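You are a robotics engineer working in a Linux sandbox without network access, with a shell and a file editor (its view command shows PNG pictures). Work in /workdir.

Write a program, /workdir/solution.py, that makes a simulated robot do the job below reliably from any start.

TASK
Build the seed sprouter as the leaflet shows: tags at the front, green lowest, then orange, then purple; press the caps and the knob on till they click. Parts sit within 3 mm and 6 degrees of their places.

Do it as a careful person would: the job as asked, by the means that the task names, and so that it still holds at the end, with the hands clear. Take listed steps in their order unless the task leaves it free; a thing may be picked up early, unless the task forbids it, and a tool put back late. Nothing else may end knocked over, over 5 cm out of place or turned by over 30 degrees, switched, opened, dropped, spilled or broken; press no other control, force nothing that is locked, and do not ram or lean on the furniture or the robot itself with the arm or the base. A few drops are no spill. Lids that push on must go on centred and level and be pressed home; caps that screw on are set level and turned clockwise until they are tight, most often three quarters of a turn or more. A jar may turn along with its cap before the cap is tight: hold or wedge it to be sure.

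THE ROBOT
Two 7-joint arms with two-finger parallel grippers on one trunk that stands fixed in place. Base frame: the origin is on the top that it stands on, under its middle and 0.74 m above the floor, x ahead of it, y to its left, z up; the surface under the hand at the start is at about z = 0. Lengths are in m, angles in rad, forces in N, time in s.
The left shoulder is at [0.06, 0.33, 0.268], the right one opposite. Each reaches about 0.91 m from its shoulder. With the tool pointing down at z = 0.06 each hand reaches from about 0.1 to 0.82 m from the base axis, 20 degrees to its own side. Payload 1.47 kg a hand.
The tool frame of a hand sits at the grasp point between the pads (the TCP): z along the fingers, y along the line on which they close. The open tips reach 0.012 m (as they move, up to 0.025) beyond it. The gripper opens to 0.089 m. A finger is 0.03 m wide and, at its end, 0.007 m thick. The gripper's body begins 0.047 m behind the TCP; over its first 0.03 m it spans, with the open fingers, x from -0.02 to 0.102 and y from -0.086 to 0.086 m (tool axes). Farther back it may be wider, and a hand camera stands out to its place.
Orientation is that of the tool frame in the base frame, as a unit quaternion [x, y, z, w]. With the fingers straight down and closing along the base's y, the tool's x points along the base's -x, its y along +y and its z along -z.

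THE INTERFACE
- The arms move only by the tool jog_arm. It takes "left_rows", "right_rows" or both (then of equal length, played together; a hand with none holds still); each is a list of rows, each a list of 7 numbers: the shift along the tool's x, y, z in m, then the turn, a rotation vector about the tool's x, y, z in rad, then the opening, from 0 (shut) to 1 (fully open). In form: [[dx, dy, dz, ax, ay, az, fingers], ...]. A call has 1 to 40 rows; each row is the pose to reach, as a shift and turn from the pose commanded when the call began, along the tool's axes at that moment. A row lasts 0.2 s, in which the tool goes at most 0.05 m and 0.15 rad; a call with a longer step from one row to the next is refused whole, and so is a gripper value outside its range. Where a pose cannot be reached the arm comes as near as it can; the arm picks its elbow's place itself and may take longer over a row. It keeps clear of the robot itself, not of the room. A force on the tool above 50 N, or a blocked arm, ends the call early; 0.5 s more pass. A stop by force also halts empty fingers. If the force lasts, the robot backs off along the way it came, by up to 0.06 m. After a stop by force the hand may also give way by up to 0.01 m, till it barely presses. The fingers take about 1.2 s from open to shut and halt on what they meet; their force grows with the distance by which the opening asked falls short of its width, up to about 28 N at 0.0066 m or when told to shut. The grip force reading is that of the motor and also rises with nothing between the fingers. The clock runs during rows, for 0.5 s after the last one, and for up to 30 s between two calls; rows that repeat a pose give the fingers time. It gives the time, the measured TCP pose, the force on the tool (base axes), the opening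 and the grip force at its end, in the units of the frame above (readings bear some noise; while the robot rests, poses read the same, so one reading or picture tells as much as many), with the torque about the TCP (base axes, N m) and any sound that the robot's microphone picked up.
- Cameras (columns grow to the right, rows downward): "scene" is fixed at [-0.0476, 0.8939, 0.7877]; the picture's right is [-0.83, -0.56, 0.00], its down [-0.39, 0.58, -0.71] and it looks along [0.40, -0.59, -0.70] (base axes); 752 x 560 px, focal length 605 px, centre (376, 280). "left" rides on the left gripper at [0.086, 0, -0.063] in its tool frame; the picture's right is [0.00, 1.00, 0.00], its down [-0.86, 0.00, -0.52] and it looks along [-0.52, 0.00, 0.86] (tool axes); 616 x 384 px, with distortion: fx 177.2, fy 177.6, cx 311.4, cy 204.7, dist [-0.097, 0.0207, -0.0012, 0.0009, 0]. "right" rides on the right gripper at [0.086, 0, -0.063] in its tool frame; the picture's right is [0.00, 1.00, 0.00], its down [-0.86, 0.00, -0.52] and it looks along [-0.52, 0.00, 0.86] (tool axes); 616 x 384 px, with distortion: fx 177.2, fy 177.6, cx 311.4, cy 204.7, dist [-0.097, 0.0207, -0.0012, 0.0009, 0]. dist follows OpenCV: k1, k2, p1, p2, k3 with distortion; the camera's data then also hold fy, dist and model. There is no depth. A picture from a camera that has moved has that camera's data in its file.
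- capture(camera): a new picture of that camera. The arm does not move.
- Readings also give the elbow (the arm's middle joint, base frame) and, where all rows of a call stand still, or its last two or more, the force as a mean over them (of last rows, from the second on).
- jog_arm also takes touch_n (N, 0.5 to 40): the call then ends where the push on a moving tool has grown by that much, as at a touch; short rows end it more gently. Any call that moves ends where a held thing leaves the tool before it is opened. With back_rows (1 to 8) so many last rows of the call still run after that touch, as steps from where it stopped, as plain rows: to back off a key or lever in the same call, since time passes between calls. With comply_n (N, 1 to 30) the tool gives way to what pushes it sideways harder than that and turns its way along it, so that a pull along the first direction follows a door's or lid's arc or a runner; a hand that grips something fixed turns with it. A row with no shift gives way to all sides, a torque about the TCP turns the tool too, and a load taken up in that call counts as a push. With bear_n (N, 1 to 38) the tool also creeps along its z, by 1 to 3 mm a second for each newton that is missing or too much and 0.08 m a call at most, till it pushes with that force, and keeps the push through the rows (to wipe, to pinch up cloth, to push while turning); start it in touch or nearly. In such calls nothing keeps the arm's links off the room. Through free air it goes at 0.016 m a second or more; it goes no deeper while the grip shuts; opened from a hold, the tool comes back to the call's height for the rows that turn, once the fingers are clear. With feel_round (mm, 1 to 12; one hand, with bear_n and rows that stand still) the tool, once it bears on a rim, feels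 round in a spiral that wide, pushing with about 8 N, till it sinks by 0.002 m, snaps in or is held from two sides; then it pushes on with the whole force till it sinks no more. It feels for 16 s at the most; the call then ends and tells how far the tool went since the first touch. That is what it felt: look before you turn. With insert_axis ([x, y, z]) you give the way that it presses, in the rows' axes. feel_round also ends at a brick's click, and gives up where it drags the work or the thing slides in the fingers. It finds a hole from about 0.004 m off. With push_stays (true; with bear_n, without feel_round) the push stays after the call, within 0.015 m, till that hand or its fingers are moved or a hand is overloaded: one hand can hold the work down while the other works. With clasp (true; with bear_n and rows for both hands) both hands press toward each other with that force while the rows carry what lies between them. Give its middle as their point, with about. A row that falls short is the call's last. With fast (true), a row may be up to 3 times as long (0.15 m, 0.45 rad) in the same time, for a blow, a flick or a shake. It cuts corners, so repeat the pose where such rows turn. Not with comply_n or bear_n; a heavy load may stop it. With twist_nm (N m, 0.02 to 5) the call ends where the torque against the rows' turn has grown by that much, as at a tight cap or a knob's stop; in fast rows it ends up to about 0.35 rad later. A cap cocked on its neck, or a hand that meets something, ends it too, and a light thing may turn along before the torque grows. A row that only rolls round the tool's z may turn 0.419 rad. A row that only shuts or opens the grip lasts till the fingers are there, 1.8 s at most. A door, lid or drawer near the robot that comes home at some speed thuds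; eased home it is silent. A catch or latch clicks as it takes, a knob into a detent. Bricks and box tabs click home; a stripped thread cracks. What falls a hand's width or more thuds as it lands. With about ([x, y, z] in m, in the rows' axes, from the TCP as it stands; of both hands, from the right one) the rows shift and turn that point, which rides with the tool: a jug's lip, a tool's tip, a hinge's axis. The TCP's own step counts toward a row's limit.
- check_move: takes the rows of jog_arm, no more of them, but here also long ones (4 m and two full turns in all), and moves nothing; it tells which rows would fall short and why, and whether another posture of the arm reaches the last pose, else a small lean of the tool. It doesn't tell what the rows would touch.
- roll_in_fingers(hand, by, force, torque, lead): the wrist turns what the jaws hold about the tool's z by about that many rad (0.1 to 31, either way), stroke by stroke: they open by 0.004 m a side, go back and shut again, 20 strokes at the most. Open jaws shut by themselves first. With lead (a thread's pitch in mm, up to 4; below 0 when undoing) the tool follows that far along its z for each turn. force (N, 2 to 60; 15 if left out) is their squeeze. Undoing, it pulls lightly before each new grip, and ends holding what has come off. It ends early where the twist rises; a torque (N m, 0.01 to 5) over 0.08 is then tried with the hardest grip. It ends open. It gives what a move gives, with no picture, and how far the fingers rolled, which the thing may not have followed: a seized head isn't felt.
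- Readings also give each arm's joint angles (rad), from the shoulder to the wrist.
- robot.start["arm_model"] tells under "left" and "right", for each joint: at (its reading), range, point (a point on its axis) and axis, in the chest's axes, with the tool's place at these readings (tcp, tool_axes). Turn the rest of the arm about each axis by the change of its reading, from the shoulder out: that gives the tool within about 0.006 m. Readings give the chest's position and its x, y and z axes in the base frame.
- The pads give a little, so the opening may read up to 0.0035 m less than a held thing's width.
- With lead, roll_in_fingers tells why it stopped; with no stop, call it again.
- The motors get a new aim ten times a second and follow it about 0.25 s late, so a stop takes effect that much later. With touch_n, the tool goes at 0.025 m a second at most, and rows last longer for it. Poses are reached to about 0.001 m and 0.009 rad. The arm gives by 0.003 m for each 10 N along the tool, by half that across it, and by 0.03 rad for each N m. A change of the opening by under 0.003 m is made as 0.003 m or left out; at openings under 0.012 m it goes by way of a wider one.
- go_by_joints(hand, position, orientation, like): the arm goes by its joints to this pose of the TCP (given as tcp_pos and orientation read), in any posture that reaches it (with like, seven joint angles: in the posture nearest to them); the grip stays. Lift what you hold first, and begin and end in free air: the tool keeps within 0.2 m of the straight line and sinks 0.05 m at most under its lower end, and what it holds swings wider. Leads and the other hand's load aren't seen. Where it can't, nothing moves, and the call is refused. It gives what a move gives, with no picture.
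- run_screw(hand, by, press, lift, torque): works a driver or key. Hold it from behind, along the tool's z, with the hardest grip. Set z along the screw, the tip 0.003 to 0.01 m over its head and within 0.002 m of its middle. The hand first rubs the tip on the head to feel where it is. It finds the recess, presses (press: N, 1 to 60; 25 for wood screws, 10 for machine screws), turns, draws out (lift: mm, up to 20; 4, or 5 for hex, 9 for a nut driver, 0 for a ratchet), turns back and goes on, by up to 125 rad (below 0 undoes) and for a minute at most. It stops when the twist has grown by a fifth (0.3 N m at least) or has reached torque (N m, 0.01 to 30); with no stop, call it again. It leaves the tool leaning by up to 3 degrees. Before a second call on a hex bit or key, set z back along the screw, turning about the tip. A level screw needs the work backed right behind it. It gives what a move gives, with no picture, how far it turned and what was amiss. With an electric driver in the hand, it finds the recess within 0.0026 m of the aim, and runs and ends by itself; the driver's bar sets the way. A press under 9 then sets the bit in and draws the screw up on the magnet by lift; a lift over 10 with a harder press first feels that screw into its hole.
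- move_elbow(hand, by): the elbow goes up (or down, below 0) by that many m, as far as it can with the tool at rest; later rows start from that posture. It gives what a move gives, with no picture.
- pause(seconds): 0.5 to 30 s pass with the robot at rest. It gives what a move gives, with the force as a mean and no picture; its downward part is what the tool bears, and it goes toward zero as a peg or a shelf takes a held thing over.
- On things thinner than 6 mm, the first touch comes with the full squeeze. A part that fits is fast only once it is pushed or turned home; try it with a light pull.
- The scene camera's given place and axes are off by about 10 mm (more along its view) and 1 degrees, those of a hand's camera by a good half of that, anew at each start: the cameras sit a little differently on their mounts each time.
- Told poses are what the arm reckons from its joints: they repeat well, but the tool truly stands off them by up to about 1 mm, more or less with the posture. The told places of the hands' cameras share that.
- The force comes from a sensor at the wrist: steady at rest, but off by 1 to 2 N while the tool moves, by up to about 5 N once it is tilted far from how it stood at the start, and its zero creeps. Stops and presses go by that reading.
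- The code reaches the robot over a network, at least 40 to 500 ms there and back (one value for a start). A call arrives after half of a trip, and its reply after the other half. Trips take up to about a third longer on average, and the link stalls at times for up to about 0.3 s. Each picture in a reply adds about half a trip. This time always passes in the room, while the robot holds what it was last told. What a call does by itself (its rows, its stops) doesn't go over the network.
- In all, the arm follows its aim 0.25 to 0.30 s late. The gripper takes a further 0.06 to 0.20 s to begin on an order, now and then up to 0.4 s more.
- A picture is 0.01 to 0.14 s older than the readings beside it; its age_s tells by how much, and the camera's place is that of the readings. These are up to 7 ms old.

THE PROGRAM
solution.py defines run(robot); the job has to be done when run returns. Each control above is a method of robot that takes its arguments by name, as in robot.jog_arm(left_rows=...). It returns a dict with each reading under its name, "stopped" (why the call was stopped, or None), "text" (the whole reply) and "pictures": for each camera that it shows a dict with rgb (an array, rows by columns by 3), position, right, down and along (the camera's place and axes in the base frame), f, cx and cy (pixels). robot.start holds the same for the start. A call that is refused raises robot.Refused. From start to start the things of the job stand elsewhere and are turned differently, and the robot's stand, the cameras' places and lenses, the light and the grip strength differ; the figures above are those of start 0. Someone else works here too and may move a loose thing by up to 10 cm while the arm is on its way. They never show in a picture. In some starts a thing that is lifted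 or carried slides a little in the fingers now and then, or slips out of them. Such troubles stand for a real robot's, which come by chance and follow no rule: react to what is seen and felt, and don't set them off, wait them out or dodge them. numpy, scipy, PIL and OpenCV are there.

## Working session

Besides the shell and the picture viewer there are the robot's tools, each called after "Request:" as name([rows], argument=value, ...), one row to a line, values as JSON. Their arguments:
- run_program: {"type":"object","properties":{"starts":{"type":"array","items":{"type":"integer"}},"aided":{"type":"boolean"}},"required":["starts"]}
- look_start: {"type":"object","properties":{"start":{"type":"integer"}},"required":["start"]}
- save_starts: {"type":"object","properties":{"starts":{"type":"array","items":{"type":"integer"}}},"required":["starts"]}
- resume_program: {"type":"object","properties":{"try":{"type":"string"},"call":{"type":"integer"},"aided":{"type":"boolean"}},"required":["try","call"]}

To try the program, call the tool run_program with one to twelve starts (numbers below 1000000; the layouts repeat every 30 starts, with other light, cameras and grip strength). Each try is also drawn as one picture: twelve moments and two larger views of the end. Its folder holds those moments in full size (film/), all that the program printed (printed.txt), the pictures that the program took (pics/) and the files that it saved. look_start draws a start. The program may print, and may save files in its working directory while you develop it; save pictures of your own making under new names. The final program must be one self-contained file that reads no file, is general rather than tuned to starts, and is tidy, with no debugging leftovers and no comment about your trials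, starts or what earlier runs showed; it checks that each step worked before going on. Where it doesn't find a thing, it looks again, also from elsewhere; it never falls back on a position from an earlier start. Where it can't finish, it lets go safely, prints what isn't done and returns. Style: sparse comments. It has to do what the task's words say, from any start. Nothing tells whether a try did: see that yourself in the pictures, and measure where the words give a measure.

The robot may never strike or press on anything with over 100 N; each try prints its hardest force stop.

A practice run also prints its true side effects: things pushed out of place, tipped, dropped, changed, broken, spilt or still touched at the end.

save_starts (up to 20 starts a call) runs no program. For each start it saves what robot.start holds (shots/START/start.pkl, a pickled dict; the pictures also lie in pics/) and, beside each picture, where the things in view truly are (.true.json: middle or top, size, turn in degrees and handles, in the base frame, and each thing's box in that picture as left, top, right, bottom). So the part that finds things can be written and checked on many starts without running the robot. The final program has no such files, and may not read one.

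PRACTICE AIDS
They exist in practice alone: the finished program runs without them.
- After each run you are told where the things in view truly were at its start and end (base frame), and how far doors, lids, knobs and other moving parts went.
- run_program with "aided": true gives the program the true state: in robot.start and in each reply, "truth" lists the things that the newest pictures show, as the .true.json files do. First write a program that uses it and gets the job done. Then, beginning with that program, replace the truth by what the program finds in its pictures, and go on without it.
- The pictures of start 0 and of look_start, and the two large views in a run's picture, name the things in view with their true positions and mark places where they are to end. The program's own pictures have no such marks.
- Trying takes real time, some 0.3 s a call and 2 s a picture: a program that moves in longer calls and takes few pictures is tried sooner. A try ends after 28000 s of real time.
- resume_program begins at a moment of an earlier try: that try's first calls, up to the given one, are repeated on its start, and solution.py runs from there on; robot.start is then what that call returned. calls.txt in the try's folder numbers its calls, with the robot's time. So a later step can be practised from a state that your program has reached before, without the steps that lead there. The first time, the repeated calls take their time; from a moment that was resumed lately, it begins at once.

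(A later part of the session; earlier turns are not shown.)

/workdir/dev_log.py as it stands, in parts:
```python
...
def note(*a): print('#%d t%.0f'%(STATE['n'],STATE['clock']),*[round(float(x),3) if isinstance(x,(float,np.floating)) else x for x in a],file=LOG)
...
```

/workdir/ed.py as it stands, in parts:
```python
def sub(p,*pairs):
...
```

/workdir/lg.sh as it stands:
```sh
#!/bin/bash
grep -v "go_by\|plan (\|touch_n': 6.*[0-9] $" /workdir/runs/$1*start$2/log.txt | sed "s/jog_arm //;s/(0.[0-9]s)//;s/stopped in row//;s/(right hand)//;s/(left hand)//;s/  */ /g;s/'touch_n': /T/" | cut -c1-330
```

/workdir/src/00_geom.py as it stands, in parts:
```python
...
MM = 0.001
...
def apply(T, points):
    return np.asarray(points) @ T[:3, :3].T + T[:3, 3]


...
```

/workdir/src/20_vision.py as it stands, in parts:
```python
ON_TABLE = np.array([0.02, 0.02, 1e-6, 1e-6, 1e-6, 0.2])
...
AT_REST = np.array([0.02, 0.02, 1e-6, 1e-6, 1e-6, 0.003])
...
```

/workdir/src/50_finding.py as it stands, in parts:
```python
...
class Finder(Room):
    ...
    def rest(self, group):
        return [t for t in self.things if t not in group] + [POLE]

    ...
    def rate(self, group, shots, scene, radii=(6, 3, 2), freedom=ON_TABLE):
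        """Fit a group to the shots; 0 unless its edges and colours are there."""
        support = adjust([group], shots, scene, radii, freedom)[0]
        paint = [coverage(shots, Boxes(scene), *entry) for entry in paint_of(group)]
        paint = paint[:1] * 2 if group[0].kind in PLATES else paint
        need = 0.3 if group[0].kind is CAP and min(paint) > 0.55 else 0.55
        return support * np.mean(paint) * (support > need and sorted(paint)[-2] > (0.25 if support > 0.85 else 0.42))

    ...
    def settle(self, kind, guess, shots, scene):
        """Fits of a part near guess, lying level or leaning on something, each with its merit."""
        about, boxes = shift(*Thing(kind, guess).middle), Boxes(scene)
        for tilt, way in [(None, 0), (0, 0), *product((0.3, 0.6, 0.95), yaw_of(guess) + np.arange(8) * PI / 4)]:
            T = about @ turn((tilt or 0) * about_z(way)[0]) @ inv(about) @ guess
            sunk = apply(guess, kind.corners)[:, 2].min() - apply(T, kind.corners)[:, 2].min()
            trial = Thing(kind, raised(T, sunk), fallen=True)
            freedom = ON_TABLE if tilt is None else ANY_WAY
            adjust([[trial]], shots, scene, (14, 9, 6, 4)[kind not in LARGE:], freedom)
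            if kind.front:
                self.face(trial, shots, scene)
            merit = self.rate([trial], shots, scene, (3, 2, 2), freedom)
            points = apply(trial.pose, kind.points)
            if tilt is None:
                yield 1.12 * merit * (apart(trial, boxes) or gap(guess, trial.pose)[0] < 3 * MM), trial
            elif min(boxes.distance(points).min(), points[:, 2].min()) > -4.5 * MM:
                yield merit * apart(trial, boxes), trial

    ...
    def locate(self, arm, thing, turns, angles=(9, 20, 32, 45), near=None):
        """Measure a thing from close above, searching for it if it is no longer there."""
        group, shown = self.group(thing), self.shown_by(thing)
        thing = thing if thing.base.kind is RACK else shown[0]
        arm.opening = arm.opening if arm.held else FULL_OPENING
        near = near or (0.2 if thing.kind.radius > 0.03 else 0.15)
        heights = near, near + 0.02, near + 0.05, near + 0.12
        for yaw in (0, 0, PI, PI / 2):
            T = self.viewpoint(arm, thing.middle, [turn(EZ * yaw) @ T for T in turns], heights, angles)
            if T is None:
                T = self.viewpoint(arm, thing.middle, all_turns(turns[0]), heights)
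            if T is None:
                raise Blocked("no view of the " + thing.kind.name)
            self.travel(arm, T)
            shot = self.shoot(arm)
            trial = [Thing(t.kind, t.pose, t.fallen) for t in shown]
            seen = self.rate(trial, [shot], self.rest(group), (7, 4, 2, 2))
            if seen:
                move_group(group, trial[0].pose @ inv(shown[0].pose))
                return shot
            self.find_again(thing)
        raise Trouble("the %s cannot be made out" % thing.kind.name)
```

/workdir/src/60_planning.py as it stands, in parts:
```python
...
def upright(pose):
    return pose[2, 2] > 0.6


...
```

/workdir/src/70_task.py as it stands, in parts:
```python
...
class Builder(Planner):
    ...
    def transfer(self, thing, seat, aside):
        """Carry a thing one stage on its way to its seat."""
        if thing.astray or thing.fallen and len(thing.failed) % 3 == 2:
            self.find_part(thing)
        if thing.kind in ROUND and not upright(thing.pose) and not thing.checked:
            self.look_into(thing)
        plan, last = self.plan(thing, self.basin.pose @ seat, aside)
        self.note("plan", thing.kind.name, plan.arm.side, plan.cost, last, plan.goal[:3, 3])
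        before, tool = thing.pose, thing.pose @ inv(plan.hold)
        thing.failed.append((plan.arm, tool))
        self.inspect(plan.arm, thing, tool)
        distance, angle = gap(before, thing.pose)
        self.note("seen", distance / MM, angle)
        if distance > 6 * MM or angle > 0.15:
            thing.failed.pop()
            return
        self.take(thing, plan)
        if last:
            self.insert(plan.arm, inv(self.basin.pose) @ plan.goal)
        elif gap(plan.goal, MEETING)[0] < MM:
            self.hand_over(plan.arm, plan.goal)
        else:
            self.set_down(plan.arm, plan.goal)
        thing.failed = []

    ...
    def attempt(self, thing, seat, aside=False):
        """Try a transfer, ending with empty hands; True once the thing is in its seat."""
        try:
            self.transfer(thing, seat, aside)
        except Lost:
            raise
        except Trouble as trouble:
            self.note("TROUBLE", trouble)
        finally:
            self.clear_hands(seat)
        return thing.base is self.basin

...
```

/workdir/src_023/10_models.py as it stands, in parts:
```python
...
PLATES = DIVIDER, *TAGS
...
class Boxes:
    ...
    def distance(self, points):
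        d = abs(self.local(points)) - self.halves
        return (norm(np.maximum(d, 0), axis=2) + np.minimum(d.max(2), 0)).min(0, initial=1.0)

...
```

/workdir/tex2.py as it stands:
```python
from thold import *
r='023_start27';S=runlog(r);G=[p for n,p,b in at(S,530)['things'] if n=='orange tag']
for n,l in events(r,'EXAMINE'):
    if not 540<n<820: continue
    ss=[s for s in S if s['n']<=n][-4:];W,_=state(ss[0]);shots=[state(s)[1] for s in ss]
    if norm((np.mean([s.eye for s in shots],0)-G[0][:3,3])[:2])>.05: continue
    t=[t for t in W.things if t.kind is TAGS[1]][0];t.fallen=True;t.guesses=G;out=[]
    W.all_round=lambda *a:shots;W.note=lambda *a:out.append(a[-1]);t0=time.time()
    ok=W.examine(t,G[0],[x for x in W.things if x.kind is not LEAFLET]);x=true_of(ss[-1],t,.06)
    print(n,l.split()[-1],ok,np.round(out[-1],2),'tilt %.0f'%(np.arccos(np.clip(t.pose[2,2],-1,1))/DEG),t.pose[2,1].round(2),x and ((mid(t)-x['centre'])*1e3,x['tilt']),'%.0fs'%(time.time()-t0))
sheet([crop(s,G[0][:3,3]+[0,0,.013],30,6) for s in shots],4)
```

```bash
cd /workdir && cat ed.py && python3 - <<'EOF'
from ed import sub
sub('src/50_finding.py',
"""            elif min(boxes.distance(points).min(), points[:, 2].min()) > -4.5 * MM:
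""","""            elif min(boxes.distance(points).min() + slot, points[:, 2].min()) > -4.5 * MM:
""",
"""            points = apply(trial.pose, kind.points)
            if tilt is None:""","""            points = apply(trial.pose, kind.points)
            slot = 4 * MM * (kind in PLATES and upright(trial.pose))
            if tilt is None:""",
"""            seen = self.rate(trial, [shot], self.rest(group), (7, 4, 2, 2))
            if seen:
""","""            freedom = AT_REST if thing.fallen and thing.kind in PLATES and upright(thing.pose) else ON_TABLE
            if self.rate(trial, [shot], self.rest(group), (7, 4, 2, 2), freedom):
""")
sub('src/70_task.py',
"""        if thing.astray or thing.fallen and len(thing.failed) % 3 == 2:
""","""        if thing.astray:
""",
"""            self.note("TROUBLE", trouble)
        finally:""","""            self.note("TROUBLE", trouble)
            thing.astray |= thing.fallen and len(thing.failed) % 3 == 2
        finally:""")
EOF
./build.sh dev_log.py; OMP_NUM_THREADS=1 python3 tex2.py; cat k1.txt | sed -E 's/ (tra|sie|gre|ora|pur|div|lid|cap|kno):[lr][012]\.[0-9]( |$)/ /g;s/ (tra|sie|gre|ora|pur|div|lid|cap|kno):[lr][012]\.[0-9]( |$)/ /g'
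```

```text
def sub(p,*pairs):
    p='/workdir/'+p;s=open(p).read()
    for a,b in zip(pairs[::2],pairs[1::2]):
        if isinstance(a,tuple):
            i=s.index(a[0]);j=s.index(a[1],i) if a[1] else len(s);s=s[:i]+b+s[j:]
        else:
            assert s.count(a)==1,(p,a,s.count(a));s=s.replace(a,b)
    open(p,'w').write(s)
547 0.0 True 0.43 tilt 15 -0.11 (array([ 0.2,  0.4, -0.7]), 15) 8s
587 0.0 True 0.42 tilt 13 -0.09 (array([ 0. ,  0.7, -0.6]), 15) 8s
639 0.0 True 0.45 tilt 14 -0.11 (array([0. , 0.9, 0.5]), 15) 9s
659 0.0 True 0.41 tilt 15 -0.09 (array([-0.1,  1.1,  0.6]), 15) 9s
680 0.0 True 0.4 tilt 14 -0.11 (array([-0. ,  0.5, -1.3]), 15) 9s
692 0.0 True 0.38 tilt 13 -0.09 (array([ 0.3,  1. , -0. ]), 15) 7s
748 0.0 True 0.39 tilt 19 -0.24 (array([-0.1,  0.6, -0.4]), 15) 7s
787 0.0 True 0.4 tilt 16 -0.1 (array([-0. ,  0.7, -0.1]), 15) 9s
The sprouter is built.
6 612s cap*:r1.4(8s) cap*:r1.1 cap*:r0.9(9s) cap*:r1.0 cap*:l0.8(7s) cap*:l1.5 gre:r0.2 cap:r0.2 sie:r0.2 lid:l0.0 
The sprouter is built.
7 573s kno*:r0.4 cap*:l1.9 cap*:l1.2(9s) cap*:l1.2 cap*:l1.6 gre:r0.2 cap:l0.0 sie:l0.3 lid:l0.0 
The sprouter is built.
8 607s cap*:r1.6 cap*:r1.1(16s) cap*:r1.2 cap*:l2.5(13s) cap*:l1.9 gre:r0.2 cap:r0.3 sie:l0.2 lid:l0.0 
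The sprouter is built.
10 541s cap*:r2.5(12s) cap*:r1.1 cap*:l1.4 cap*:l2.6 gre:l0.0 cap:l0.5 sie:l0.1 lid:l0.0 
```

Request:
run_program(starts=[51,49,59,30,31,32,33,34,35,36,37,38], aided=true)

```text
start 51: the program ran to its end; ended at 2937 s after 798 calls; force stops 0; side effects: none; picture: runs/025_start51/film.png
truly, at the start (base frame, m): sprouter basin middle [0.367, 0.142, 0.023], turned -91.0 degrees; sprouting tray middle [0.327, 0.296, 0.021], turned -88.0 degrees; seed sieve middle [0.197, 0.107, 0.014], turned -58.0 degrees; sieve divider middle [0.457, -0.274, 0.017], turned -75.0 degrees; mung tag middle [0.511, -0.169, 0.019], turned -75.0 degrees; sprouting tray middle [0.507, 0.352, 0.021], turned -4.0 degrees; seed sieve middle [0.5, -0.038, 0.014], turned -166.0 degrees; sieve divider middle [0.495, -0.263, 0.017], turned -75.0 degrees; lentil tag middle [0.434, -0.19, 0.019], turned -75.0 degrees; seed sieve middle [0.302, -0.089, 0.014], turned -83.0 degrees; sieve divider middle [0.534, -0.253, 0.017], turned -75.0 degrees; radish tag middle [0.472, -0.179, 0.019], turned -75.0 degrees; sprouting tray middle [0.266, 0.5, 0.021], turned -66.0 degrees; sprouter lid middle [0.486, 0.549, 0.013], turned 165.0 degrees; siphon cap middle [0.273, -0.003, 0.008], turned -167.0 degrees; siphon cap middle [0.149, 0.308, 0.008], turned 89.0 degrees
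truly, at the end (base frame, m): sprouter basin middle [0.367, 0.143, 0.023], turned -91.0 degrees; sprouting tray middle [0.355, 0.142, 0.06], turned -91.0 degrees; seed sieve middle [0.367, 0.142, 0.057], turned -91.0 degrees; sieve divider middle [0.421, -0.283, 0.002], turned -73.0 degrees; mung tag middle [0.289, 0.144, 0.064], turned -91.0 degrees; sprouting tray middle [0.355, 0.143, 0.095], turned -91.0 degrees; seed sieve middle [0.368, 0.143, 0.092], turned -91.0 degrees; lentil tag middle [0.29, 0.144, 0.099], turned -91.0 degrees; seed sieve middle [0.368, 0.143, 0.127], turned -91.0 degrees; sieve divider middle [0.368, 0.143, 0.095], turned 89.0 degrees; radish tag middle [0.474, -0.179, 0.019], turned -75.0 degrees; sprouting tray middle [0.355, 0.143, 0.13], turned -91.0 degrees; sprouter lid middle [0.486, 0.549, 0.013], turned 165.0 degrees; siphon cap middle [0.393, 0.116, 0.091], turned -86.0 degrees; siphon cap middle [0.149, 0.308, 0.008], turned 89.0 degrees; siphon cap middle [0.392, 0.115, 0.056], turned -53.0 degrees
Stopped: the cap could not be brought to its seat. Not done: cap, purple tag, divider, lid, knob.

start 49: the program ran to its end; ended at 1444 s after 626 calls; force stops 0; side effects: none; picture: runs/025_start49/film.png
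truly, at the start (base frame, m): sprouter basin middle [0.388, 0.095, 0.023], turned -49.0 degrees; sprouting tray middle [0.323, 0.276, 0.021], turned 138.0 degrees; seed sieve middle [0.229, 0.033, 0.014], turned -127.0 degrees; sieve divider middle [0.142, -0.216, 0.017], turned -126.0 degrees; mung tag middle [0.258, -0.193, 0.019], turned -126.0 degrees; sprouting tray middle [0.543, 0.164, 0.021], turned -138.0 degrees; seed sieve middle [0.294, -0.088, 0.014], turned -128.0 degrees; sieve divider middle [0.174, -0.24, 0.017], turned -126.0 degrees; lentil tag middle [0.193, -0.146, 0.019], turned -126.0 degrees; seed sieve middle [0.089, 0.094, 0.014], turned -154.0 degrees; sieve divider middle [0.206, -0.263, 0.017], turned -126.0 degrees; radish tag middle [0.225, -0.169, 0.019], turned -126.0 degrees; sprouting tray middle [0.466, 0.467, 0.021], turned -63.0 degrees; sprouter lid middle [0.683, 0.439, 0.013], turned -147.0 degrees; siphon cap middle [0.421, -0.049, 0.008], turned -58.0 degrees; siphon cap middle [0.653, 0.189, 0.008], turned 164.0 degrees
truly, at the end (base frame, m): sprouter basin middle [0.388, 0.095, 0.023], turned -49.0 degrees; sprouting tray middle [0.38, 0.087, 0.095], turned -49.0 degrees; seed sieve middle [0.388, 0.096, 0.057], turned -49.0 degrees; mung tag middle [0.33, 0.044, 0.064], turned 131.0 degrees; sprouting tray middle [0.379, 0.087, 0.06], turned -49.0 degrees; seed sieve middle [0.39, 0.095, 0.092], turned -49.0 degrees; sieve divider middle [0.39, 0.094, 0.095], turned 131.0 degrees; lentil tag middle [0.33, 0.043, 0.099], turned 131.0 degrees; seed sieve middle [0.389, 0.094, 0.127], turned -49.0 degrees; sieve divider middle [0.389, 0.095, 0.13], turned 131.0 degrees; radish tag middle [0.33, 0.043, 0.134],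 turned 131.0 degrees; sprouting tray middle [0.38, 0.087, 0.13], turned -49.0 degrees; sprouter lid middle [0.388, 0.095, 0.157], turned 131.0 degrees; siphon cap middle [0.426, 0.092, 0.126], turned -178.0 degrees; lid knob middle [0.388, 0.095, 0.167], turned 138.0 degrees; slotted parts board middle [0.189, -0.219, 0.007], turned -126.0 degrees
The sprouter is built.

start 59: the program ran to its end; ended at 2353 s after 934 calls; force stops 0; side effects: none; picture: runs/025_start59/film.png
truly, at the start (base frame, m): sprouter basin middle [0.5, -0.06, 0.023], turned 180.0 degrees; sprouting tray middle [0.641, 0.132, 0.021], turned -165.0 degrees; seed sieve middle [0.369, 0.191, 0.014], turned 55.0 degrees; sieve divider middle [0.169, -0.064, 0.017], turned 173.0 degrees; mung tag middle [0.246, -0.153, 0.019], turned 173.0 degrees; sprouting tray middle [0.711, -0.07, 0.021], turned -154.0 degrees; seed sieve middle [0.171, -0.245, 0.014], turned 86.0 degrees; sieve divider middle [0.165, -0.103, 0.017], turned 173.0 degrees; lentil tag middle [0.256, -0.074, 0.019], turned 173.0 degrees; seed sieve middle [0.182, 0.047, 0.014], turned -157.0 degrees; sieve divider middle [0.16, -0.143, 0.017], turned 173.0 degrees; radish tag middle [0.251, -0.114, 0.019], turned 173.0 degrees; sprouting tray middle [0.83, 0.153, 0.021], turned 92.0 degrees; sprouter lid middle [0.872, -0.161, 0.013], turned 1.0 degrees; siphon cap middle [0.355, 0.011, 0.008], turned -107.0 degrees; siphon cap middle [0.443, -0.168, 0.008], turned -164.0 degrees
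truly, at the end (base frame, m): sprouter basin middle [0.5, -0.06, 0.023], turned 180.0 degrees; sprouting tray middle [0.5, -0.048, 0.095], turned 180.0 degrees; seed sieve middle [0.501, -0.061, 0.057], turned 180.0 degrees; mung tag middle [0.5, 0.018, 0.064], turned 0.0 degrees; sprouting tray middle [0.5, -0.048, 0.06], turned 180.0 degrees; seed sieve middle [0.501, -0.061, 0.127], turned 180.0 degrees; lentil tag middle [0.501, 0.018, 0.099], turned 0.0 degrees; seed sieve middle [0.5, -0.06, 0.092], turned 180.0 degrees; sieve divider middle [0.5, -0.06, 0.13], turned 180.0 degrees; radish tag middle [0.501, 0.018, 0.134], turned 0.0 degrees; sprouting tray middle [0.5, -0.048, 0.13], turned 180.0 degrees; sprouter lid middle [0.499, -0.06, 0.157], turned 90.0 degrees; siphon cap middle [0.474, -0.086, 0.126], turned -7.0 degrees; lid knob middle [0.499, -0.06, 0.167], turned -11.0 degrees; leaflet middle [0.519, -0.339, 0.133], turned 178.0 degrees; leaflet middle [0.52, -0.692, 0.133], turned 0.0 degrees
The sprouter is built.

start 30: the program ran to its end; ended at 1452 s after 614 calls; force stops 0; side effects: none; picture: runs/025_start30/film.png
truly, at the start (base frame, m): sprouter basin middle [0.382, 0.185, 0.023], turned -173.0 degrees; sprouting tray middle [0.248, 0.37, 0.021], turned -93.0 degrees; seed sieve middle [0.26, 0.033, 0.014], turned -96.0 degrees; sieve divider middle [0.386, -0.23, 0.017], turned -72.0 degrees; mung tag middle [0.434, -0.122, 0.019], turned -72.0 degrees; sprouting tray middle [0.417, 0.385, 0.021], turned -180.0 degrees; seed sieve middle [0.425, 0.017, 0.014], turned -96.0 degrees; sieve divider middle [0.424, -0.217, 0.017], turned -72.0 degrees; lentil tag middle [0.359, -0.147, 0.019], turned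 -72.0 degrees; seed sieve middle [0.197, -0.127, 0.014], turned -104.0 degrees; sieve divider middle [0.462, -0.205, 0.017], turned -72.0 degrees; radish tag middle [0.397, -0.135, 0.019], turned -72.0 degrees; sprouting tray middle [0.233, 0.563, 0.021], turned -90.0 degrees; sprouter lid middle [0.42, 0.595, 0.013], turned 66.0 degrees; siphon cap middle [0.236, 0.219, 0.008], turned -57.0 degrees; siphon cap middle [0.218, 0.152, 0.008], turned 169.0 degrees
truly, at the end (base frame, m): sprouter basin middle [0.382, 0.185, 0.023], turned -173.0 degrees; sprouting tray middle [0.381, 0.196, 0.095], turned -173.0 degrees; seed sieve middle [0.383, 0.184, 0.092], turned -173.0 degrees; sieve divider middle [0.381, 0.184, 0.13], turned 7.0 degrees; mung tag middle [0.374, 0.261, 0.064], turned 7.0 degrees; sprouting tray middle [0.381, 0.197, 0.06], turned -173.0 degrees; seed sieve middle [0.383, 0.185, 0.057], turned -173.0 degrees; lentil tag middle [0.374, 0.262, 0.099], turned 7.0 degrees; seed sieve middle [0.382, 0.184, 0.127], turned -173.0 degrees; radish tag middle [0.374, 0.261, 0.134], turned 7.0 degrees; sprouting tray middle [0.381, 0.196, 0.13], turned -173.0 degrees; sprouter lid middle [0.382, 0.184, 0.157], turned -173.0 degrees; siphon cap middle [0.36, 0.155, 0.091], turned -108.0 degrees; siphon cap middle [0.36, 0.155, 0.056], turned 74.0 degrees; siphon cap middle [0.36, 0.155, 0.126], turned -92.0 degrees; lid knob middle [0.382, 0.184, 0.167], turned 96.0 degrees
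The sprouter is built.

start 31: the program ran to its end; ended at 1335 s after 599 calls; force stops 0; side effects: none; picture: runs/025_start31/film.png
truly, at the start (base frame, m): sprouter basin middle [0.393, 0.078, 0.023], turned -90.0 degrees; sprouting tray middle [0.296, 0.258, 0.021], turned 173.0 degrees; seed sieve middle [0.342, -0.078, 0.014], turned -107.0 degrees; sieve divider middle [0.359, -0.372, 0.017], turned -56.0 degrees; mung tag middle [0.378, -0.256, 0.019], turned -56.0 degrees; sprouting tray middle [0.475, 0.246, 0.021], turned -100.0 degrees; seed sieve middle [0.585, -0.251, 0.014], turned 115.0 degrees; sieve divider middle [0.393, -0.35, 0.017], turned -56.0 degrees; lentil tag middle [0.311, -0.3, 0.019], turned -56.0 degrees; seed sieve middle [0.499, -0.085, 0.014], turned -87.0 degrees; sieve divider middle [0.426, -0.328, 0.017], turned -56.0 degrees; radish tag middle [0.344, -0.278, 0.019], turned -56.0 degrees; sprouting tray middle [0.203, 0.432, 0.021], turned -94.0 degrees; sprouter lid middle [0.656, 0.403, 0.013], turned 121.0 degrees; siphon cap middle [0.121, -0.104, 0.008], turned -148.0 degrees; siphon cap middle [0.271, 0.044, 0.008], turned 102.0 degrees
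truly, at the end (base frame, m): sprouter basin middle [0.393, 0.078, 0.023], turned -90.0 degrees; sprouting tray middle [0.381, 0.078, 0.095], turned -89.0 degrees; seed sieve middle [0.393, 0.078, 0.057], turned -90.0 degrees; mung tag middle [0.315, 0.077, 0.064], turned -90.0 degrees; sprouting tray middle [0.381, 0.078, 0.06], turned -89.0 degrees; seed sieve middle [0.393, 0.08, 0.127], turned -90.0 degrees; lentil tag middle [0.315, 0.078, 0.099], turned 91.0 degrees; seed sieve middle [0.394, 0.078, 0.092], turned -90.0 degrees; radish tag middle [0.315, 0.079, 0.134], turned -89.0 degrees; sprouting tray middle [0.38, 0.079, 0.13], turned -90.0 degrees; sprouter lid middle [0.393, 0.079, 0.157], turned 90.0 degrees; siphon cap middle [0.419, 0.053, 0.091], turned 146.0 degrees; siphon cap middle [0.419, 0.053, 0.126], turned -172.0 degrees; lid knob middle [0.393, 0.079, 0.167], turned 51.0 degrees; slotted parts board middle [0.378, -0.33, 0.007], turned -56.0 degrees
The sprouter is built.

start 32: the program ran to its end; ended at 1225 s after 556 calls; force stops 0; side effects: none; picture: runs/025_start32/film.png
truly, at the start (base frame, m): sprouter basin middle [0.405, 0.162, 0.023], turned 7.0 degrees; sprouting tray middle [0.313, 0.325, 0.021], turned -90.0 degrees; seed sieve middle [0.188, 0.062, 0.014], turned 20.0 degrees; sieve divider middle [0.56, -0.216, 0.017], turned -91.0 degrees; mung tag middle [0.642, -0.131, 0.019], turned -91.0 degrees; sprouting tray middle [0.488, 0.325, 0.021], turned -90.0 degrees; seed sieve middle [0.449, -0.08, 0.014], turned 114.0 degrees; sieve divider middle [0.6, -0.217, 0.017], turned -91.0 degrees; lentil tag middle [0.562, -0.129, 0.019], turned -91.0 degrees; seed sieve middle [0.258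, -0.148, 0.014], turned -80.0 degrees; sieve divider middle [0.64, -0.218, 0.017], turned -91.0 degrees; radish tag middle [0.602, -0.13, 0.019], turned -91.0 degrees; sprouting tray middle [0.309, 0.505, 0.021], turned 144.0 degrees; sprouter lid middle [0.566, 0.49, 0.013], turned -115.0 degrees; siphon cap middle [0.498, 0.025, 0.008], turned 8.0 degrees; siphon cap middle [0.213, -0.044, 0.008], turned 18.0 degrees
truly, at the end (base frame, m): sprouter basin middle [0.405, 0.162, 0.023], turned 7.0 degrees; sprouting tray middle [0.406, 0.15, 0.06], turned 7.0 degrees; seed sieve middle [0.405, 0.163, 0.057], turned 7.0 degrees; sieve divider middle [0.405, 0.163, 0.06], turned 7.0 degrees; mung tag middle [0.414, 0.085, 0.064], turned 7.0 degrees; sprouting tray middle [0.406, 0.15, 0.095], turned 7.0 degrees; seed sieve middle [0.405, 0.163, 0.092], turned 7.0 degrees; sieve divider middle [0.404, 0.163, 0.095], turned -173.0 degrees; lentil tag middle [0.413, 0.085, 0.099], turned 7.0 degrees; seed sieve middle [0.404, 0.163, 0.127], turned 7.0 degrees; sieve divider middle [0.404, 0.163, 0.13], turned 7.0 degrees; radish tag middle [0.413, 0.086, 0.134], turned 7.0 degrees; sprouting tray middle [0.405, 0.151, 0.13], turned 7.0 degrees; sprouter lid middle [0.403, 0.163, 0.157], turned -173.0 degrees; siphon cap middle [0.426, 0.192, 0.126], turned 149.0 degrees; siphon cap middle [0.427, 0.192, 0.091], turned 127.0 degrees
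The sprouter is built.

start 33: the program ran to its end; ended at 1139 s after 499 calls; force stops 0; side effects: none; picture: runs/025_start33/film.png
truly, at the start (base frame, m): sprouter basin middle [0.369, 0.06, 0.023], turned -84.0 degrees; sprouting tray middle [0.324, 0.221, 0.021], turned -88.0 degrees; seed sieve middle [0.329, -0.123, 0.014], turned 68.0 degrees; sieve divider middle [0.544, -0.327, 0.017], turned -87.0 degrees; mung tag middle [0.62, -0.236, 0.019], turned -87.0 degrees; sprouting tray middle [0.495, 0.217, 0.021], turned -91.0 degrees; seed sieve middle [0.493, -0.136, 0.014], turned -91.0 degrees; sieve divider middle [0.584, -0.325, 0.017], turned -87.0 degrees; lentil tag middle [0.54, -0.24, 0.019], turned -87.0 degrees; seed sieve middle [0.422, -0.31, 0.014], turned -63.0 degrees; sieve divider middle [0.624, -0.323, 0.017], turned -87.0 degrees; radish tag middle [0.58, -0.238, 0.019], turned -87.0 degrees; sprouting tray middle [0.268, 0.389, 0.021], turned 26.0 degrees; sprouter lid middle [0.56, 0.428, 0.013], turned 82.0 degrees; siphon cap middle [0.513, 0.014, 0.008], turned -26.0 degrees; siphon cap middle [0.193, 0.032, 0.008], turned -178.0 degrees
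truly, at the end (base frame, m): sprouter basin middle [0.369, 0.06, 0.023], turned -84.0 degrees; sprouting tray middle [0.357, 0.059, 0.06], turned -84.0 degrees; seed sieve middle [0.369, 0.061, 0.057], turned -84.0 degrees; mung tag middle [0.292, 0.053, 0.064], turned 96.0 degrees; sprouting tray middle [0.357, 0.06, 0.095], turned -84.0 degrees; seed sieve middle [0.37, 0.062, 0.092], turned -84.0 degrees; lentil tag middle [0.293, 0.053, 0.099], turned -84.0 degrees; seed sieve middle [0.369, 0.061, 0.127], turned -84.0 degrees; radish tag middle [0.291, 0.054, 0.134], turned 96.0 degrees; sprouting tray middle [0.357, 0.06, 0.13], turned -84.0 degrees; sprouter lid middle [0.369, 0.061, 0.157], turned 6.0 degrees; siphon cap middle [0.398, 0.038, 0.126], turned -142.0 degrees; siphon cap middle [0.398, 0.038, 0.091], turned 149.0 degrees; lid knob middle [0.369, 0.061, 0.167], turned -51.0 degrees; slotted parts board middle [0.583, -0.3, 0.007], turned -87.0 degrees
The sprouter is built.

start 34: the program ran to its end; ended at 1224 s after 565 calls; force stops 0; side effects: none; picture: runs/025_start34/film.png
truly, at the start (base frame, m): sprouter basin middle [0.348, -0.018, 0.023], turned -91.0 degrees; sprouting tray middle [0.126, 0.182, 0.021], turned -176.0 degrees; seed sieve middle [0.257, -0.168, 0.014], turned -91.0 degrees; sieve divider middle [0.483, -0.366, 0.017], turned -111.0 degrees; mung tag middle [0.589, -0.314, 0.019], turned -111.0 degrees; sprouting tray middle [0.384, 0.164, 0.021], turned -173.0 degrees; seed sieve middle [0.4, -0.182, 0.014], turned -88.0 degrees; sieve divider middle [0.521, -0.381, 0.017], turned -111.0 degrees; lentil tag middle [0.514, -0.285, 0.019], turned -111.0 degrees; seed sieve middle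 [0.248, -0.35, 0.014], turned -88.0 degrees; sieve divider middle [0.558, -0.395, 0.017], turned -111.0 degrees; radish tag middle [0.552, -0.299, 0.019], turned -111.0 degrees; sprouting tray middle [0.256, 0.387, 0.021], turned -68.0 degrees; sprouter lid middle [0.518, 0.398, 0.013], turned 83.0 degrees; siphon cap middle [0.179, -0.04, 0.008], turned -81.0 degrees; siphon cap middle [0.485, 0.205, 0.008], turned 103.0 degrees
truly, at the end (base frame, m): sprouter basin middle [0.348, -0.018, 0.023], turned -91.0 degrees; sprouting tray middle [0.336, -0.018, 0.095], turned -92.0 degrees; seed sieve middle [0.348, -0.019, 0.092], turned -92.0 degrees; sieve divider middle [0.349, -0.018, 0.06], turned -92.0 degrees; mung tag middle [0.271, -0.016, 0.064], turned 89.0 degrees; sprouting tray middle [0.336, -0.018, 0.06], turned -91.0 degrees; seed sieve middle [0.349, -0.017, 0.057], turned -91.0 degrees; sieve divider middle [0.348, -0.019, 0.095], turned -92.0 degrees; lentil tag middle [0.27, -0.016, 0.099], turned 89.0 degrees; seed sieve middle [0.348, -0.019, 0.127], turned -92.0 degrees; sieve divider middle [0.348, -0.019, 0.13], turned -92.0 degrees; radish tag middle [0.27, -0.016, 0.134], turned 89.0 degrees; sprouting tray middle [0.335, -0.018, 0.13], turned -92.0 degrees; sprouter lid middle [0.347, -0.018, 0.157], turned -92.0 degrees; siphon cap middle [0.373, -0.045, 0.126], turned -156.0 degrees; lid knob middle [0.347, -0.018, 0.167], turned 176.0 degrees
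The sprouter is built.

start 35: the program ran to its end; ended at 1280 s after 553 calls; force stops 0; side effects: none; picture: runs/025_start35/film.png
truly, at the start (base frame, m): sprouter basin middle [0.424, 0.063, 0.023], turned -31.0 degrees; sprouting tray middle [0.41, 0.353, 0.021], turned -129.0 degrees; seed sieve middle [0.204, 0.061, 0.014], turned -136.0 degrees; sieve divider middle [0.253, -0.257, 0.017], turned -139.0 degrees; mung tag middle [0.371, -0.262, 0.019], turned -139.0 degrees; sprouting tray middle [0.515, 0.215, 0.021], turned -132.0 degrees; seed sieve middle [0.28, -0.092, 0.014], turned -132.0 degrees; sieve divider middle [0.279, -0.288, 0.017], turned -139.0 degrees; lentil tag middle [0.319, -0.201, 0.019], turned -139.0 degrees; seed sieve middle [0.117, -0.069, 0.014], turned -144.0 degrees; sieve divider middle [0.305, -0.318, 0.017], turned -139.0 degrees; radish tag middle [0.345, -0.231, 0.019], turned -139.0 degrees; sprouting tray middle [0.538, 0.456, 0.021], turned 40.0 degrees; sprouter lid middle [0.742, 0.256, 0.013], turned 37.0 degrees; siphon cap middle [0.18, 0.176, 0.008], turned -27.0 degrees; siphon cap middle [0.237, 0.193, 0.008], turned 126.0 degrees
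truly, at the end (base frame, m): sprouter basin middle [0.424, 0.063, 0.023], turned -31.0 degrees; sprouting tray middle [0.418, 0.053, 0.095], turned -31.0 degrees; seed sieve middle [0.425, 0.063, 0.092], turned -31.0 degrees; mung tag middle [0.385, -0.003, 0.064], turned -31.0 degrees; sprouting tray middle [0.419, 0.053, 0.06], turned -31.0 degrees; seed sieve middle [0.425, 0.063, 0.057], turned -32.0 degrees; sieve divider middle [0.425, 0.064, 0.095], turned 148.0 degrees; lentil tag middle [0.385, -0.002, 0.099], turned -31.0 degrees; seed sieve middle [0.425, 0.065, 0.127], turned -31.0 degrees; sieve divider middle [0.425, 0.064, 0.13], turned 148.0 degrees; radish tag middle [0.384, -0.002, 0.134], turned -31.0 degrees; sprouting tray middle [0.418, 0.054, 0.13], turned -31.0 degrees; sprouter lid middle [0.424, 0.064, 0.157], turned -31.0 degrees; lid knob middle [0.424, 0.064, 0.167], turned 154.0 degrees; slotted parts board middle [0.298, -0.272, 0.007], turned -139.0 degrees
The sprouter is built.

start 36: the program ran to its end; ended at 1219 s after 543 calls; force stops 0; side effects: none; picture: runs/025_start36/film.png
truly, at the start (base frame, m): sprouter basin middle [0.417, 0.129, 0.023], turned -91.0 degrees; sprouting tray middle [0.237, 0.333, 0.021], turned 106.0 degrees; seed sieve middle [0.251, 0.086, 0.014], turned -95.0 degrees; sieve divider middle [0.513, -0.227, 0.017], turned -65.0 degrees; mung tag middle [0.548, -0.115, 0.019], turned -65.0 degrees; sprouting tray middle [0.493, 0.299, 0.021], turned -88.0 degrees; seed sieve middle [0.448, -0.015, 0.014], turned -95.0 degrees; sieve divider middle [0.549, -0.21, 0.017], turned -65.0 degrees; lentil tag middle [0.475, -0.149, 0.019], turned -65.0 degrees; seed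 sieve middle [0.273, -0.069, 0.014], turned -82.0 degrees; sieve divider middle [0.585, -0.193, 0.017], turned -65.0 degrees; radish tag middle [0.512, -0.132, 0.019], turned -65.0 degrees; sprouting tray middle [0.23, 0.533, 0.021], turned 148.0 degrees; sprouter lid middle [0.596, 0.552, 0.013], turned -166.0 degrees; siphon cap middle [0.515, 0.422, 0.008], turned 27.0 degrees; siphon cap middle [0.536, 0.088, 0.008], turned 152.0 degrees
truly, at the end (base frame, m): sprouter basin middle [0.417, 0.129, 0.023], turned -92.0 degrees; sprouting tray middle [0.404, 0.129, 0.095], turned -92.0 degrees; seed sieve middle [0.417, 0.129, 0.092], turned -91.0 degrees; sieve divider middle [0.417, 0.129, 0.13], turned 88.0 degrees; mung tag middle [0.338, 0.131, 0.064], turned 88.0 degrees; sprouting tray middle [0.404, 0.129, 0.06], turned -92.0 degrees; seed sieve middle [0.416, 0.129, 0.057], turned -92.0 degrees; lentil tag middle [0.339, 0.131, 0.099], turned -92.0 degrees; seed sieve middle [0.417, 0.129, 0.127], turned -91.0 degrees; radish tag middle [0.338, 0.13, 0.134], turned -91.0 degrees; sprouting tray middle [0.404, 0.129, 0.13], turned -91.0 degrees; sprouter lid middle [0.416, 0.129, 0.157], turned 89.0 degrees; siphon cap middle [0.442, 0.102, 0.126], turned 113.0 degrees; siphon cap middle [0.442, 0.102, 0.091], turned -53.0 degrees; siphon cap middle [0.442, 0.102, 0.056], turned -120.0 degrees; lid knob middle [0.416, 0.129, 0.167], turned 79.0 degrees
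The sprouter is built.

start 37: the program ran to its end; ended at 1100 s after 528 calls; force stops 0; side effects: none; picture: runs/025_start37/film.png
truly, at the start (base frame, m): sprouter basin middle [0.41, 0.157, 0.023], turned -88.0 degrees; sprouting tray middle [0.245, 0.324, 0.021], turned 165.0 degrees; seed sieve middle [0.127, 0.095, 0.014], turned -94.0 degrees; sieve divider middle [0.455, -0.234, 0.017], turned -86.0 degrees; mung tag middle [0.528, -0.142, 0.019], turned -86.0 degrees; sprouting tray middle [0.483, 0.364, 0.021], turned -88.0 degrees; seed sieve middle [0.466, -0.009, 0.014], turned -19.0 degrees; sieve divider middle [0.495, -0.231, 0.017], turned -86.0 degrees; lentil tag middle [0.448, -0.147, 0.019], turned -86.0 degrees; seed sieve middle [0.232, -0.134, 0.014], turned -79.0 degrees; sieve divider middle [0.535, -0.228, 0.017], turned -86.0 degrees; radish tag middle [0.488, -0.144, 0.019], turned -86.0 degrees; sprouting tray middle [0.239, 0.591, 0.021], turned 166.0 degrees; sprouter lid middle [0.608, 0.51, 0.013], turned -103.0 degrees; siphon cap middle [0.409, 0.503, 0.008], turned 179.0 degrees; siphon cap middle [0.35, 0.504, 0.008], turned 82.0 degrees
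truly, at the end (base frame, m): sprouter basin middle [0.41, 0.157, 0.023], turned -88.0 degrees; sprouting tray middle [0.397, 0.157, 0.095], turned -88.0 degrees; seed sieve middle [0.41, 0.158, 0.092], turned -88.0 degrees; mung tag middle [0.333, 0.156, 0.064], turned 92.0 degrees; sprouting tray middle [0.398, 0.157, 0.06], turned -88.0 degrees; seed sieve middle [0.41, 0.158, 0.057], turned -88.0 degrees; lentil tag middle [0.332, 0.155, 0.099], turned -88.0 degrees; seed sieve middle [0.409, 0.157, 0.127], turned -88.0 degrees; sieve divider middle [0.408, 0.157, 0.13], turned -88.0 degrees; radish tag middle [0.331, 0.156, 0.134], turned -88.0 degrees; sprouting tray middle [0.397, 0.157, 0.13], turned -88.0 degrees; sprouter lid middle [0.409, 0.157, 0.157], turned -178.0 degrees; siphon cap middle [0.436, 0.132, 0.126], turned -127.0 degrees; siphon cap middle [0.437, 0.133, 0.091], turned -168.0 degrees; siphon cap middle [0.437, 0.132, 0.056], turned 159.0 degrees; lid knob middle [0.409, 0.157, 0.167], turned -35.0 degrees
The sprouter is built.

start 38: the program ran to its end; ended at 1316 s after 561 calls; force stops 0; side effects: none; picture: runs/025_start38/film.png
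truly, at the start (base frame, m): sprouter basin middle [0.447, 0.165, 0.023], turned -80.0 degrees; sprouting tray middle [0.266, 0.354, 0.021], turned -119.0 degrees; seed sieve middle [0.187, 0.135, 0.014], turned 10.0 degrees; sieve divider middle [0.488, -0.266, 0.017], turned -66.0 degrees; mung tag middle [0.526, -0.154, 0.019], turned -66.0 degrees; sprouting tray middle [0.487, 0.325, 0.021], turned -90.0 degrees; seed sieve middle [0.425, -0.015, 0.014], turned -73.0 degrees; sieve divider middle [0.525, -0.25, 0.017], turned -66.0 degrees; lentil tag middle [0.453, -0.187, 0.019], turned -66.0 degrees; seed sieve middle [0.237, -0.124, 0.014], turned -88.0 degrees; sieve divider middle [0.561, -0.234, 0.017], turned -66.0 degrees; radish tag middle [0.489, -0.171, 0.019], turned -66.0 degrees; sprouting tray middle [0.307, 0.569, 0.021], turned -115.0 degrees; sprouter lid middle [0.496, 0.523, 0.013], turned -33.0 degrees; siphon cap middle [0.306, 0.053, 0.008], turned -14.0 degrees; siphon cap middle [0.479, 0.413, 0.008], turned 143.0 degrees
truly, at the end (base frame, m): sprouter basin middle [0.447, 0.165, 0.023], turned -80.0 degrees; sprouting tray middle [0.435, 0.164, 0.095], turned -80.0 degrees; seed sieve middle [0.448, 0.165, 0.092], turned -80.0 degrees; sieve divider middle [0.448, 0.165, 0.13], turned 100.0 degrees; mung tag middle [0.371, 0.153, 0.064], turned -80.0 degrees; sprouting tray middle [0.435, 0.164, 0.06], turned -80.0 degrees; seed sieve middle [0.448, 0.166, 0.057], turned -80.0 degrees; sieve divider middle [0.448, 0.166, 0.095], turned 100.0 degrees; lentil tag middle [0.371, 0.153, 0.099], turned 100.0 degrees; seed sieve middle [0.448, 0.165, 0.127], turned -80.0 degrees; sieve divider middle [0.447, 0.166, 0.06], turned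 -80.0 degrees; radish tag middle [0.37, 0.152, 0.134], turned -80.0 degrees; sprouting tray middle [0.435, 0.163, 0.13], turned -80.0 degrees; sprouter lid middle [0.447, 0.165, 0.157], turned -80.0 degrees; siphon cap middle [0.478, 0.145, 0.091], turned 105.0 degrees; siphon cap middle [0.477, 0.144, 0.126], turned 152.0 degrees
The sprouter is built.
```

```bash
cd /workdir && cp -r src src_025; grep -l leant runs/025*/log.txt; python3 sm.py 025 | sed -E 's/ (tra|sie|gre|ora|pur|div|lid)[LR](:[23])?( |$)/ /g;s/ (tra|sie|gre|ora|pur|div|lid)[LR](:[23])?( |$)/ /g;s/\[#[0-9]+ TAP [-0-9.]+\]//g;s/<[0-9]+N>//g' | cut -c1-1800
```

```text
runs/025_start31/log.txt
025_start30 labelTrue cap*R cap*R cap*R cap*R cap*R cap*R sieL capL:3 sieL:7{#274 0.92 -0 7 4}{#276 0.95 -0 7 2}{#291 0.95 -0 14 4}{#293 0.96 0 14 4} capR traL:2 sieL capR:3 divR:20(26.8)[#524 divider does not go in] knoL^x[found z12 t0][moved #585 1 0.66] knoL:2(1.5) t1452
025_start31 labelTrue kno*L^x[found z7 t90 e1 t88] cap*L cap*L cap*L cap*L cap*L cap*L sieR capR:12 sieL capL:3 sieR capL[moved #452 24 3.14] cap*L cap*L capL:5 knoR t1335
025_start32 labelTrue cap*R cap*R cap*R cap*R cap*R traL:8 sieL capL sieL capR:2 sieL^x[found z14 t0 e1 t0][moved #414 60 0.02] sieL capR:3 knoR:3 t1224
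025_start33 labelTrue cap*R cap*R cap*L cap*L cap*L cap*L sieR capL:2 traL{#261 0.45 -0 -2 22} sieR capR:2 sieR capR knoR:2 t1139
025_start34 labelTrue kno*R cap*R cap*R cap*L cap*L cap*L sieR capL:4 sieL[#286 sieve is not where it was] sieR^x[found z14 t0 e1 t0][moved #304 90 0.03] sieR(-1.6) capR:2 sieR capL:8 knoL(1.6) t1224
025_start35 labelTrue cap*L cap*L cap*L cap*L cap*L cap*L traL:3{#156 0.11 -1 -1 -35} sieR{#182 0.93 0 4 -4} capL sieL capL oraR traL{#391 0.72 -0 6 19}{#393 0.71 -1 6 18} sieL capL:2 lidL<thud>[#494 lid left the fingers]^x[found z12 t0 e1 t0] knoR:2 t1280
025_start36 labelTrue cap*R cap*R cap*R cap*R cap*L cap*L traL{#153 0.47 0 0 -2} sieL capR:4 divR<thud>[#238 divider left the fingers]^x[found z1 t90 e1 t90] div*L sieR capR:2 sieR capR knoL:2(1.8) t1219
025_start37 labelTrue cap*L cap*R cap*L cap*L cap*L cap*R sieL capL:3 sieR capL:3 sieL capR:7 knoL:3 t1100
025_start38 labelTrue cap*R cap*R cap*R cap*L cap*L sieL capL traL{#254 0.49 -1 0 6} sieR^x[found z14 t0 e1 t0][moved #276 69 0.00] sieL(-7.2){#290 0.54 3 10 -3}{#292 0.48 -2 1 1}[#295 sieve meets no seat] sieR capR sieL capR:3 knoL(1.7) t1316
025_start49 ^ labelTrue cap*R cap*R cap*L cap*L cap*L cap*L sieL[#159 sieve is not where it was] sieR^x[found z14 t0 e0 t0][moved #181 65 0.02] sieR capR[moved #204 24 3.14] cap*L[#215 REFUSED go_by_joints it found no way there; nothing moved] cap*L capL sieR capL[moved #362 24 3.14] cap*L cap*R capL sieL capR knoL:2 t1444
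025_start51 labelTrue cap*L cap*R cap*R cap*R^x[found z7 t90 e1 t90]^x[found z7 t90 e1 t90]^x[found z7 t90 e1 t90]^x[found z7 t90 e1 t90][#133 cap cannot be made out]^x[found z7 t90 e1 t90]^x[found z7 t90 e1 t90][#147 TROUBLE no way to take the cap][#147 TROUBLE no way to take the cap][#147 TROUBLE no way to take the cap][#147 TROUBLE no way to take the cap][#147 TROUBLE no way to take the cap][#147 TROUBLE no way to take the cap][#147 TROUBLE no way to take the cap] sieR capR:3 traL:3{#263 0.57 -0 2 40}{#265 0.64 -1 2 45} sieL capR(5.3)[#352 cap did not go home]^^x^xx^<thud>x^^x[found z7 t90 e1 t88] cap*L cap*L capL:4 oraR:6 divR[#511 divider left the fingers]^x[found z2 t90 e1 t90][#523 TROUBLE no way to take the divider][#523 TROUBLE no way to take the divider][#523 TROUBLE no way to take the divider][#523 TROUBLE no way to take the divider][#523 TROUBLE no way to take the divider][#523 TROUBLE no way to take the divider][#523 TROUBLE no way to take the divider][#523 TROUBLE no way to take the divider][#523 TROUBLE no way to take the divider] traL:3 cap*L[#586 left arm did not arrive (stopped in row 8 (left hand): the arm was blocked (arm near the robot's body); the commanded pose is now the measured one)] cap*L[#589 left arm did not arrive (stopped in row 8 (left hand): the arm was blocked (arm near the robot's body); the commanded pose is now the measured one)]^x[found z7 t90 e1 t90] cap*R[#600 right arm did not arrive (stopped in row 9 (right hand): the arm was blocked (arm near the robot's body); the commanded pose is now the measured one)] cap*L[#604 left arm did not arrive (stopped in row 8 (left hand): the arm was blocked (arm near the robot's body); the commanded pose is now the measured one)] cap*R[#608 right arm did not arrive (stopped in row 9 (right hand)
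025_start59 labelTrue kno*L[#47 knob is not where it was] kno*R^x[found z10 t1][moved #64 69 2.00] cap*R cap*R cap*R cap*L sieL capR:4 sieL capL sieR:20(20.3){#371 0.53 -0 6 8}{#373 0.51 -1 8 -3}{#388 0.59 -1 11 -11}{#394 0.49 -4 12 7}[#423 sieve does not go in] sieL:6(37.2){#464 0.66 7 1 -3}{#468 0.64 8 -0 -8}{#470 0.69 -4 0 -8}[#470 sieve cannot be lined up] sieL capL[moved #498 24 3.14] cap*L^x[found z12 t0 e1 t180]^x[found z12 t0 e1 t180][moved #525 1 1.02] cap*L^x[found z12 t0 e1 t180]^x[found z12 t0 e1 t180][moved #552 1 1.17] cap*L^x[found z12 t0 e1 t180]^x[found z12 t0 e1 t180][moved #578 1 0.62] cap*L^x[found z12 t0 e1 t180]^x[found z12 t0 e1 t180][moved #605 0 0.54] cap*L^x[found z12 t0 e1 t180]^x[found z12 t0 e1 t180][moved #631 0 1.45] cap*L^x[found z12 t0 e0 t180]^x[found z12 t0 e1 t180][moved #658 0 2.46] cap*L^x[found z12 t0 e1 t180]^x[found z12 t0 e1 t180][moved #684 0 0.46] cap*L^x[found z12 t0 e0 t180]^x[found z12 t0 e1 t180][moved #711 0 0.61] cap*L^x[found z12 t0 e1 t180]^x[found z12 t0 e1 t180][moved #737 0 0.61] cap*L^x[found z12 t0 e1 t180]^x[found z12 t0 e1 t180] cap*L capL:5 knoR t2353
```

```bash
cd /workdir && cat rg.sh; grep -n leant runs/025_start31/log.txt | cut -c1-420; ./rg.sh 025 30 462 492 | cut -c1-220; ./rg.sh 025 30 520 562 jog_arm | cut -c1-220
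```

```text
#!/bin/bash
echo "== $2"; ./lg.sh $1 $2 | awk -F'[# ]' -v a=$3 -v b=$4 '$2>=a && $2<=b' | grep -v "${5:-TOUCH}" | sed -E 's/^#[0-9]+ t[0-9]+ short ([-0-9.]+) (\[[^]]*\]).*/S\1\2/;s/^#[0-9]+ t[0-9]+ press (.*)/SP\1/;s/ t[0-9]+ / /;s/\.0([],])/\1/g' | cut -c1-190 | awk '/^S/{printf "%s ",$0;next}{print}'
309:#465 t1045     jog_arm left {'touch_n': 2} pos [464.3 -83.1  26.3] F [1.2, 0.2, 0.8] w 0.015 the left forearm leant on something, up to 17 N / stopped in row 22 (left hand): TOUCH
== 30
S7.6[0.88 0.41] S-0.1[ 0.38 -0.49] #467 refine basin 0.832 [0.64 1.63 0.67]
#467 confirm 0.852 [ 1.98 -0.22 0.13 -1.09 0.51 0.58]
#467 plan divider right 0.277 True [0.38 0.18 0.12]
#469 rate rack 0.853 [ 422.53 -217.63 6.5 ] 
#469 seen 0.517 0.007
#471 refine divider 0.946 [-0.08 0.31 1.91]
#480 refine basin 0.816 [-0.44 0.56 -2.3 ]
S18.199[ 1.27 -0.34] S18.499[-0.03 -0.44] S17.899[1.37 1.06] S18.199[-0.13 0.86] S18.199[-0.53 -1.54] S17.999[ 0.77 -1.24] 
== 30
#521 right {T3.5} pos [359.9 181.6 170.3] F [-0.9, -0.1, -0.2] w 0.003 12 : TOUCH
S18.299[-2.68 0.79] #523 right {T3.5} pos [363.5 182.8 178.8] F [-0.6, -0.1, -1.1] w 0.003 6 : TOUCH
S26.799[0.92 1.99] #524 TROUBLE the divider does not go in
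#528 right {T5} pos [285.8 -7.7 45.7] F [-1, -0.5, -0.2] w 0.003 12 : TOUCH
#528 down 12.699
#530 plan divider left 0.014 True [0.38 0.18 0.12]
#534 rate divider 0.955 [274.71 -25.02 11. ] 
#534 seen 0.286 0.01
#536 refine divider 0.932 [ 0. -0.45 -2.61]
#543 refine basin 0.868 [ 0.07 -0.97 -0.43]
#545 left {T3.5} pos [402.6 186.8 151.9] F [-0.3, 0.4, -0.3] w 0.003 33 : TOUCH
S-0.4[-0.28 0.35] #548 refine basin 0.828 [-0.19 0.1 -0.33]
#548 confirm 0.964 [ 1.42 0.13 1.3 -0.29 -5.2 -1.97]
#548 plan lid left 0.003 True [0.38 0.18 0.14]
#551 rate lid 0.98 [419.66 594.6 12.5 ] 
#551 seen 1.836 0.003
#553 refine lid 0.981 [ 0.18 -0.06 0.8 ]
#561 hold 0.984 [ 0.88 -0.24 -1.67]
#561 refine basin 0.627 [ 0.12 -0.92 0.03]
```

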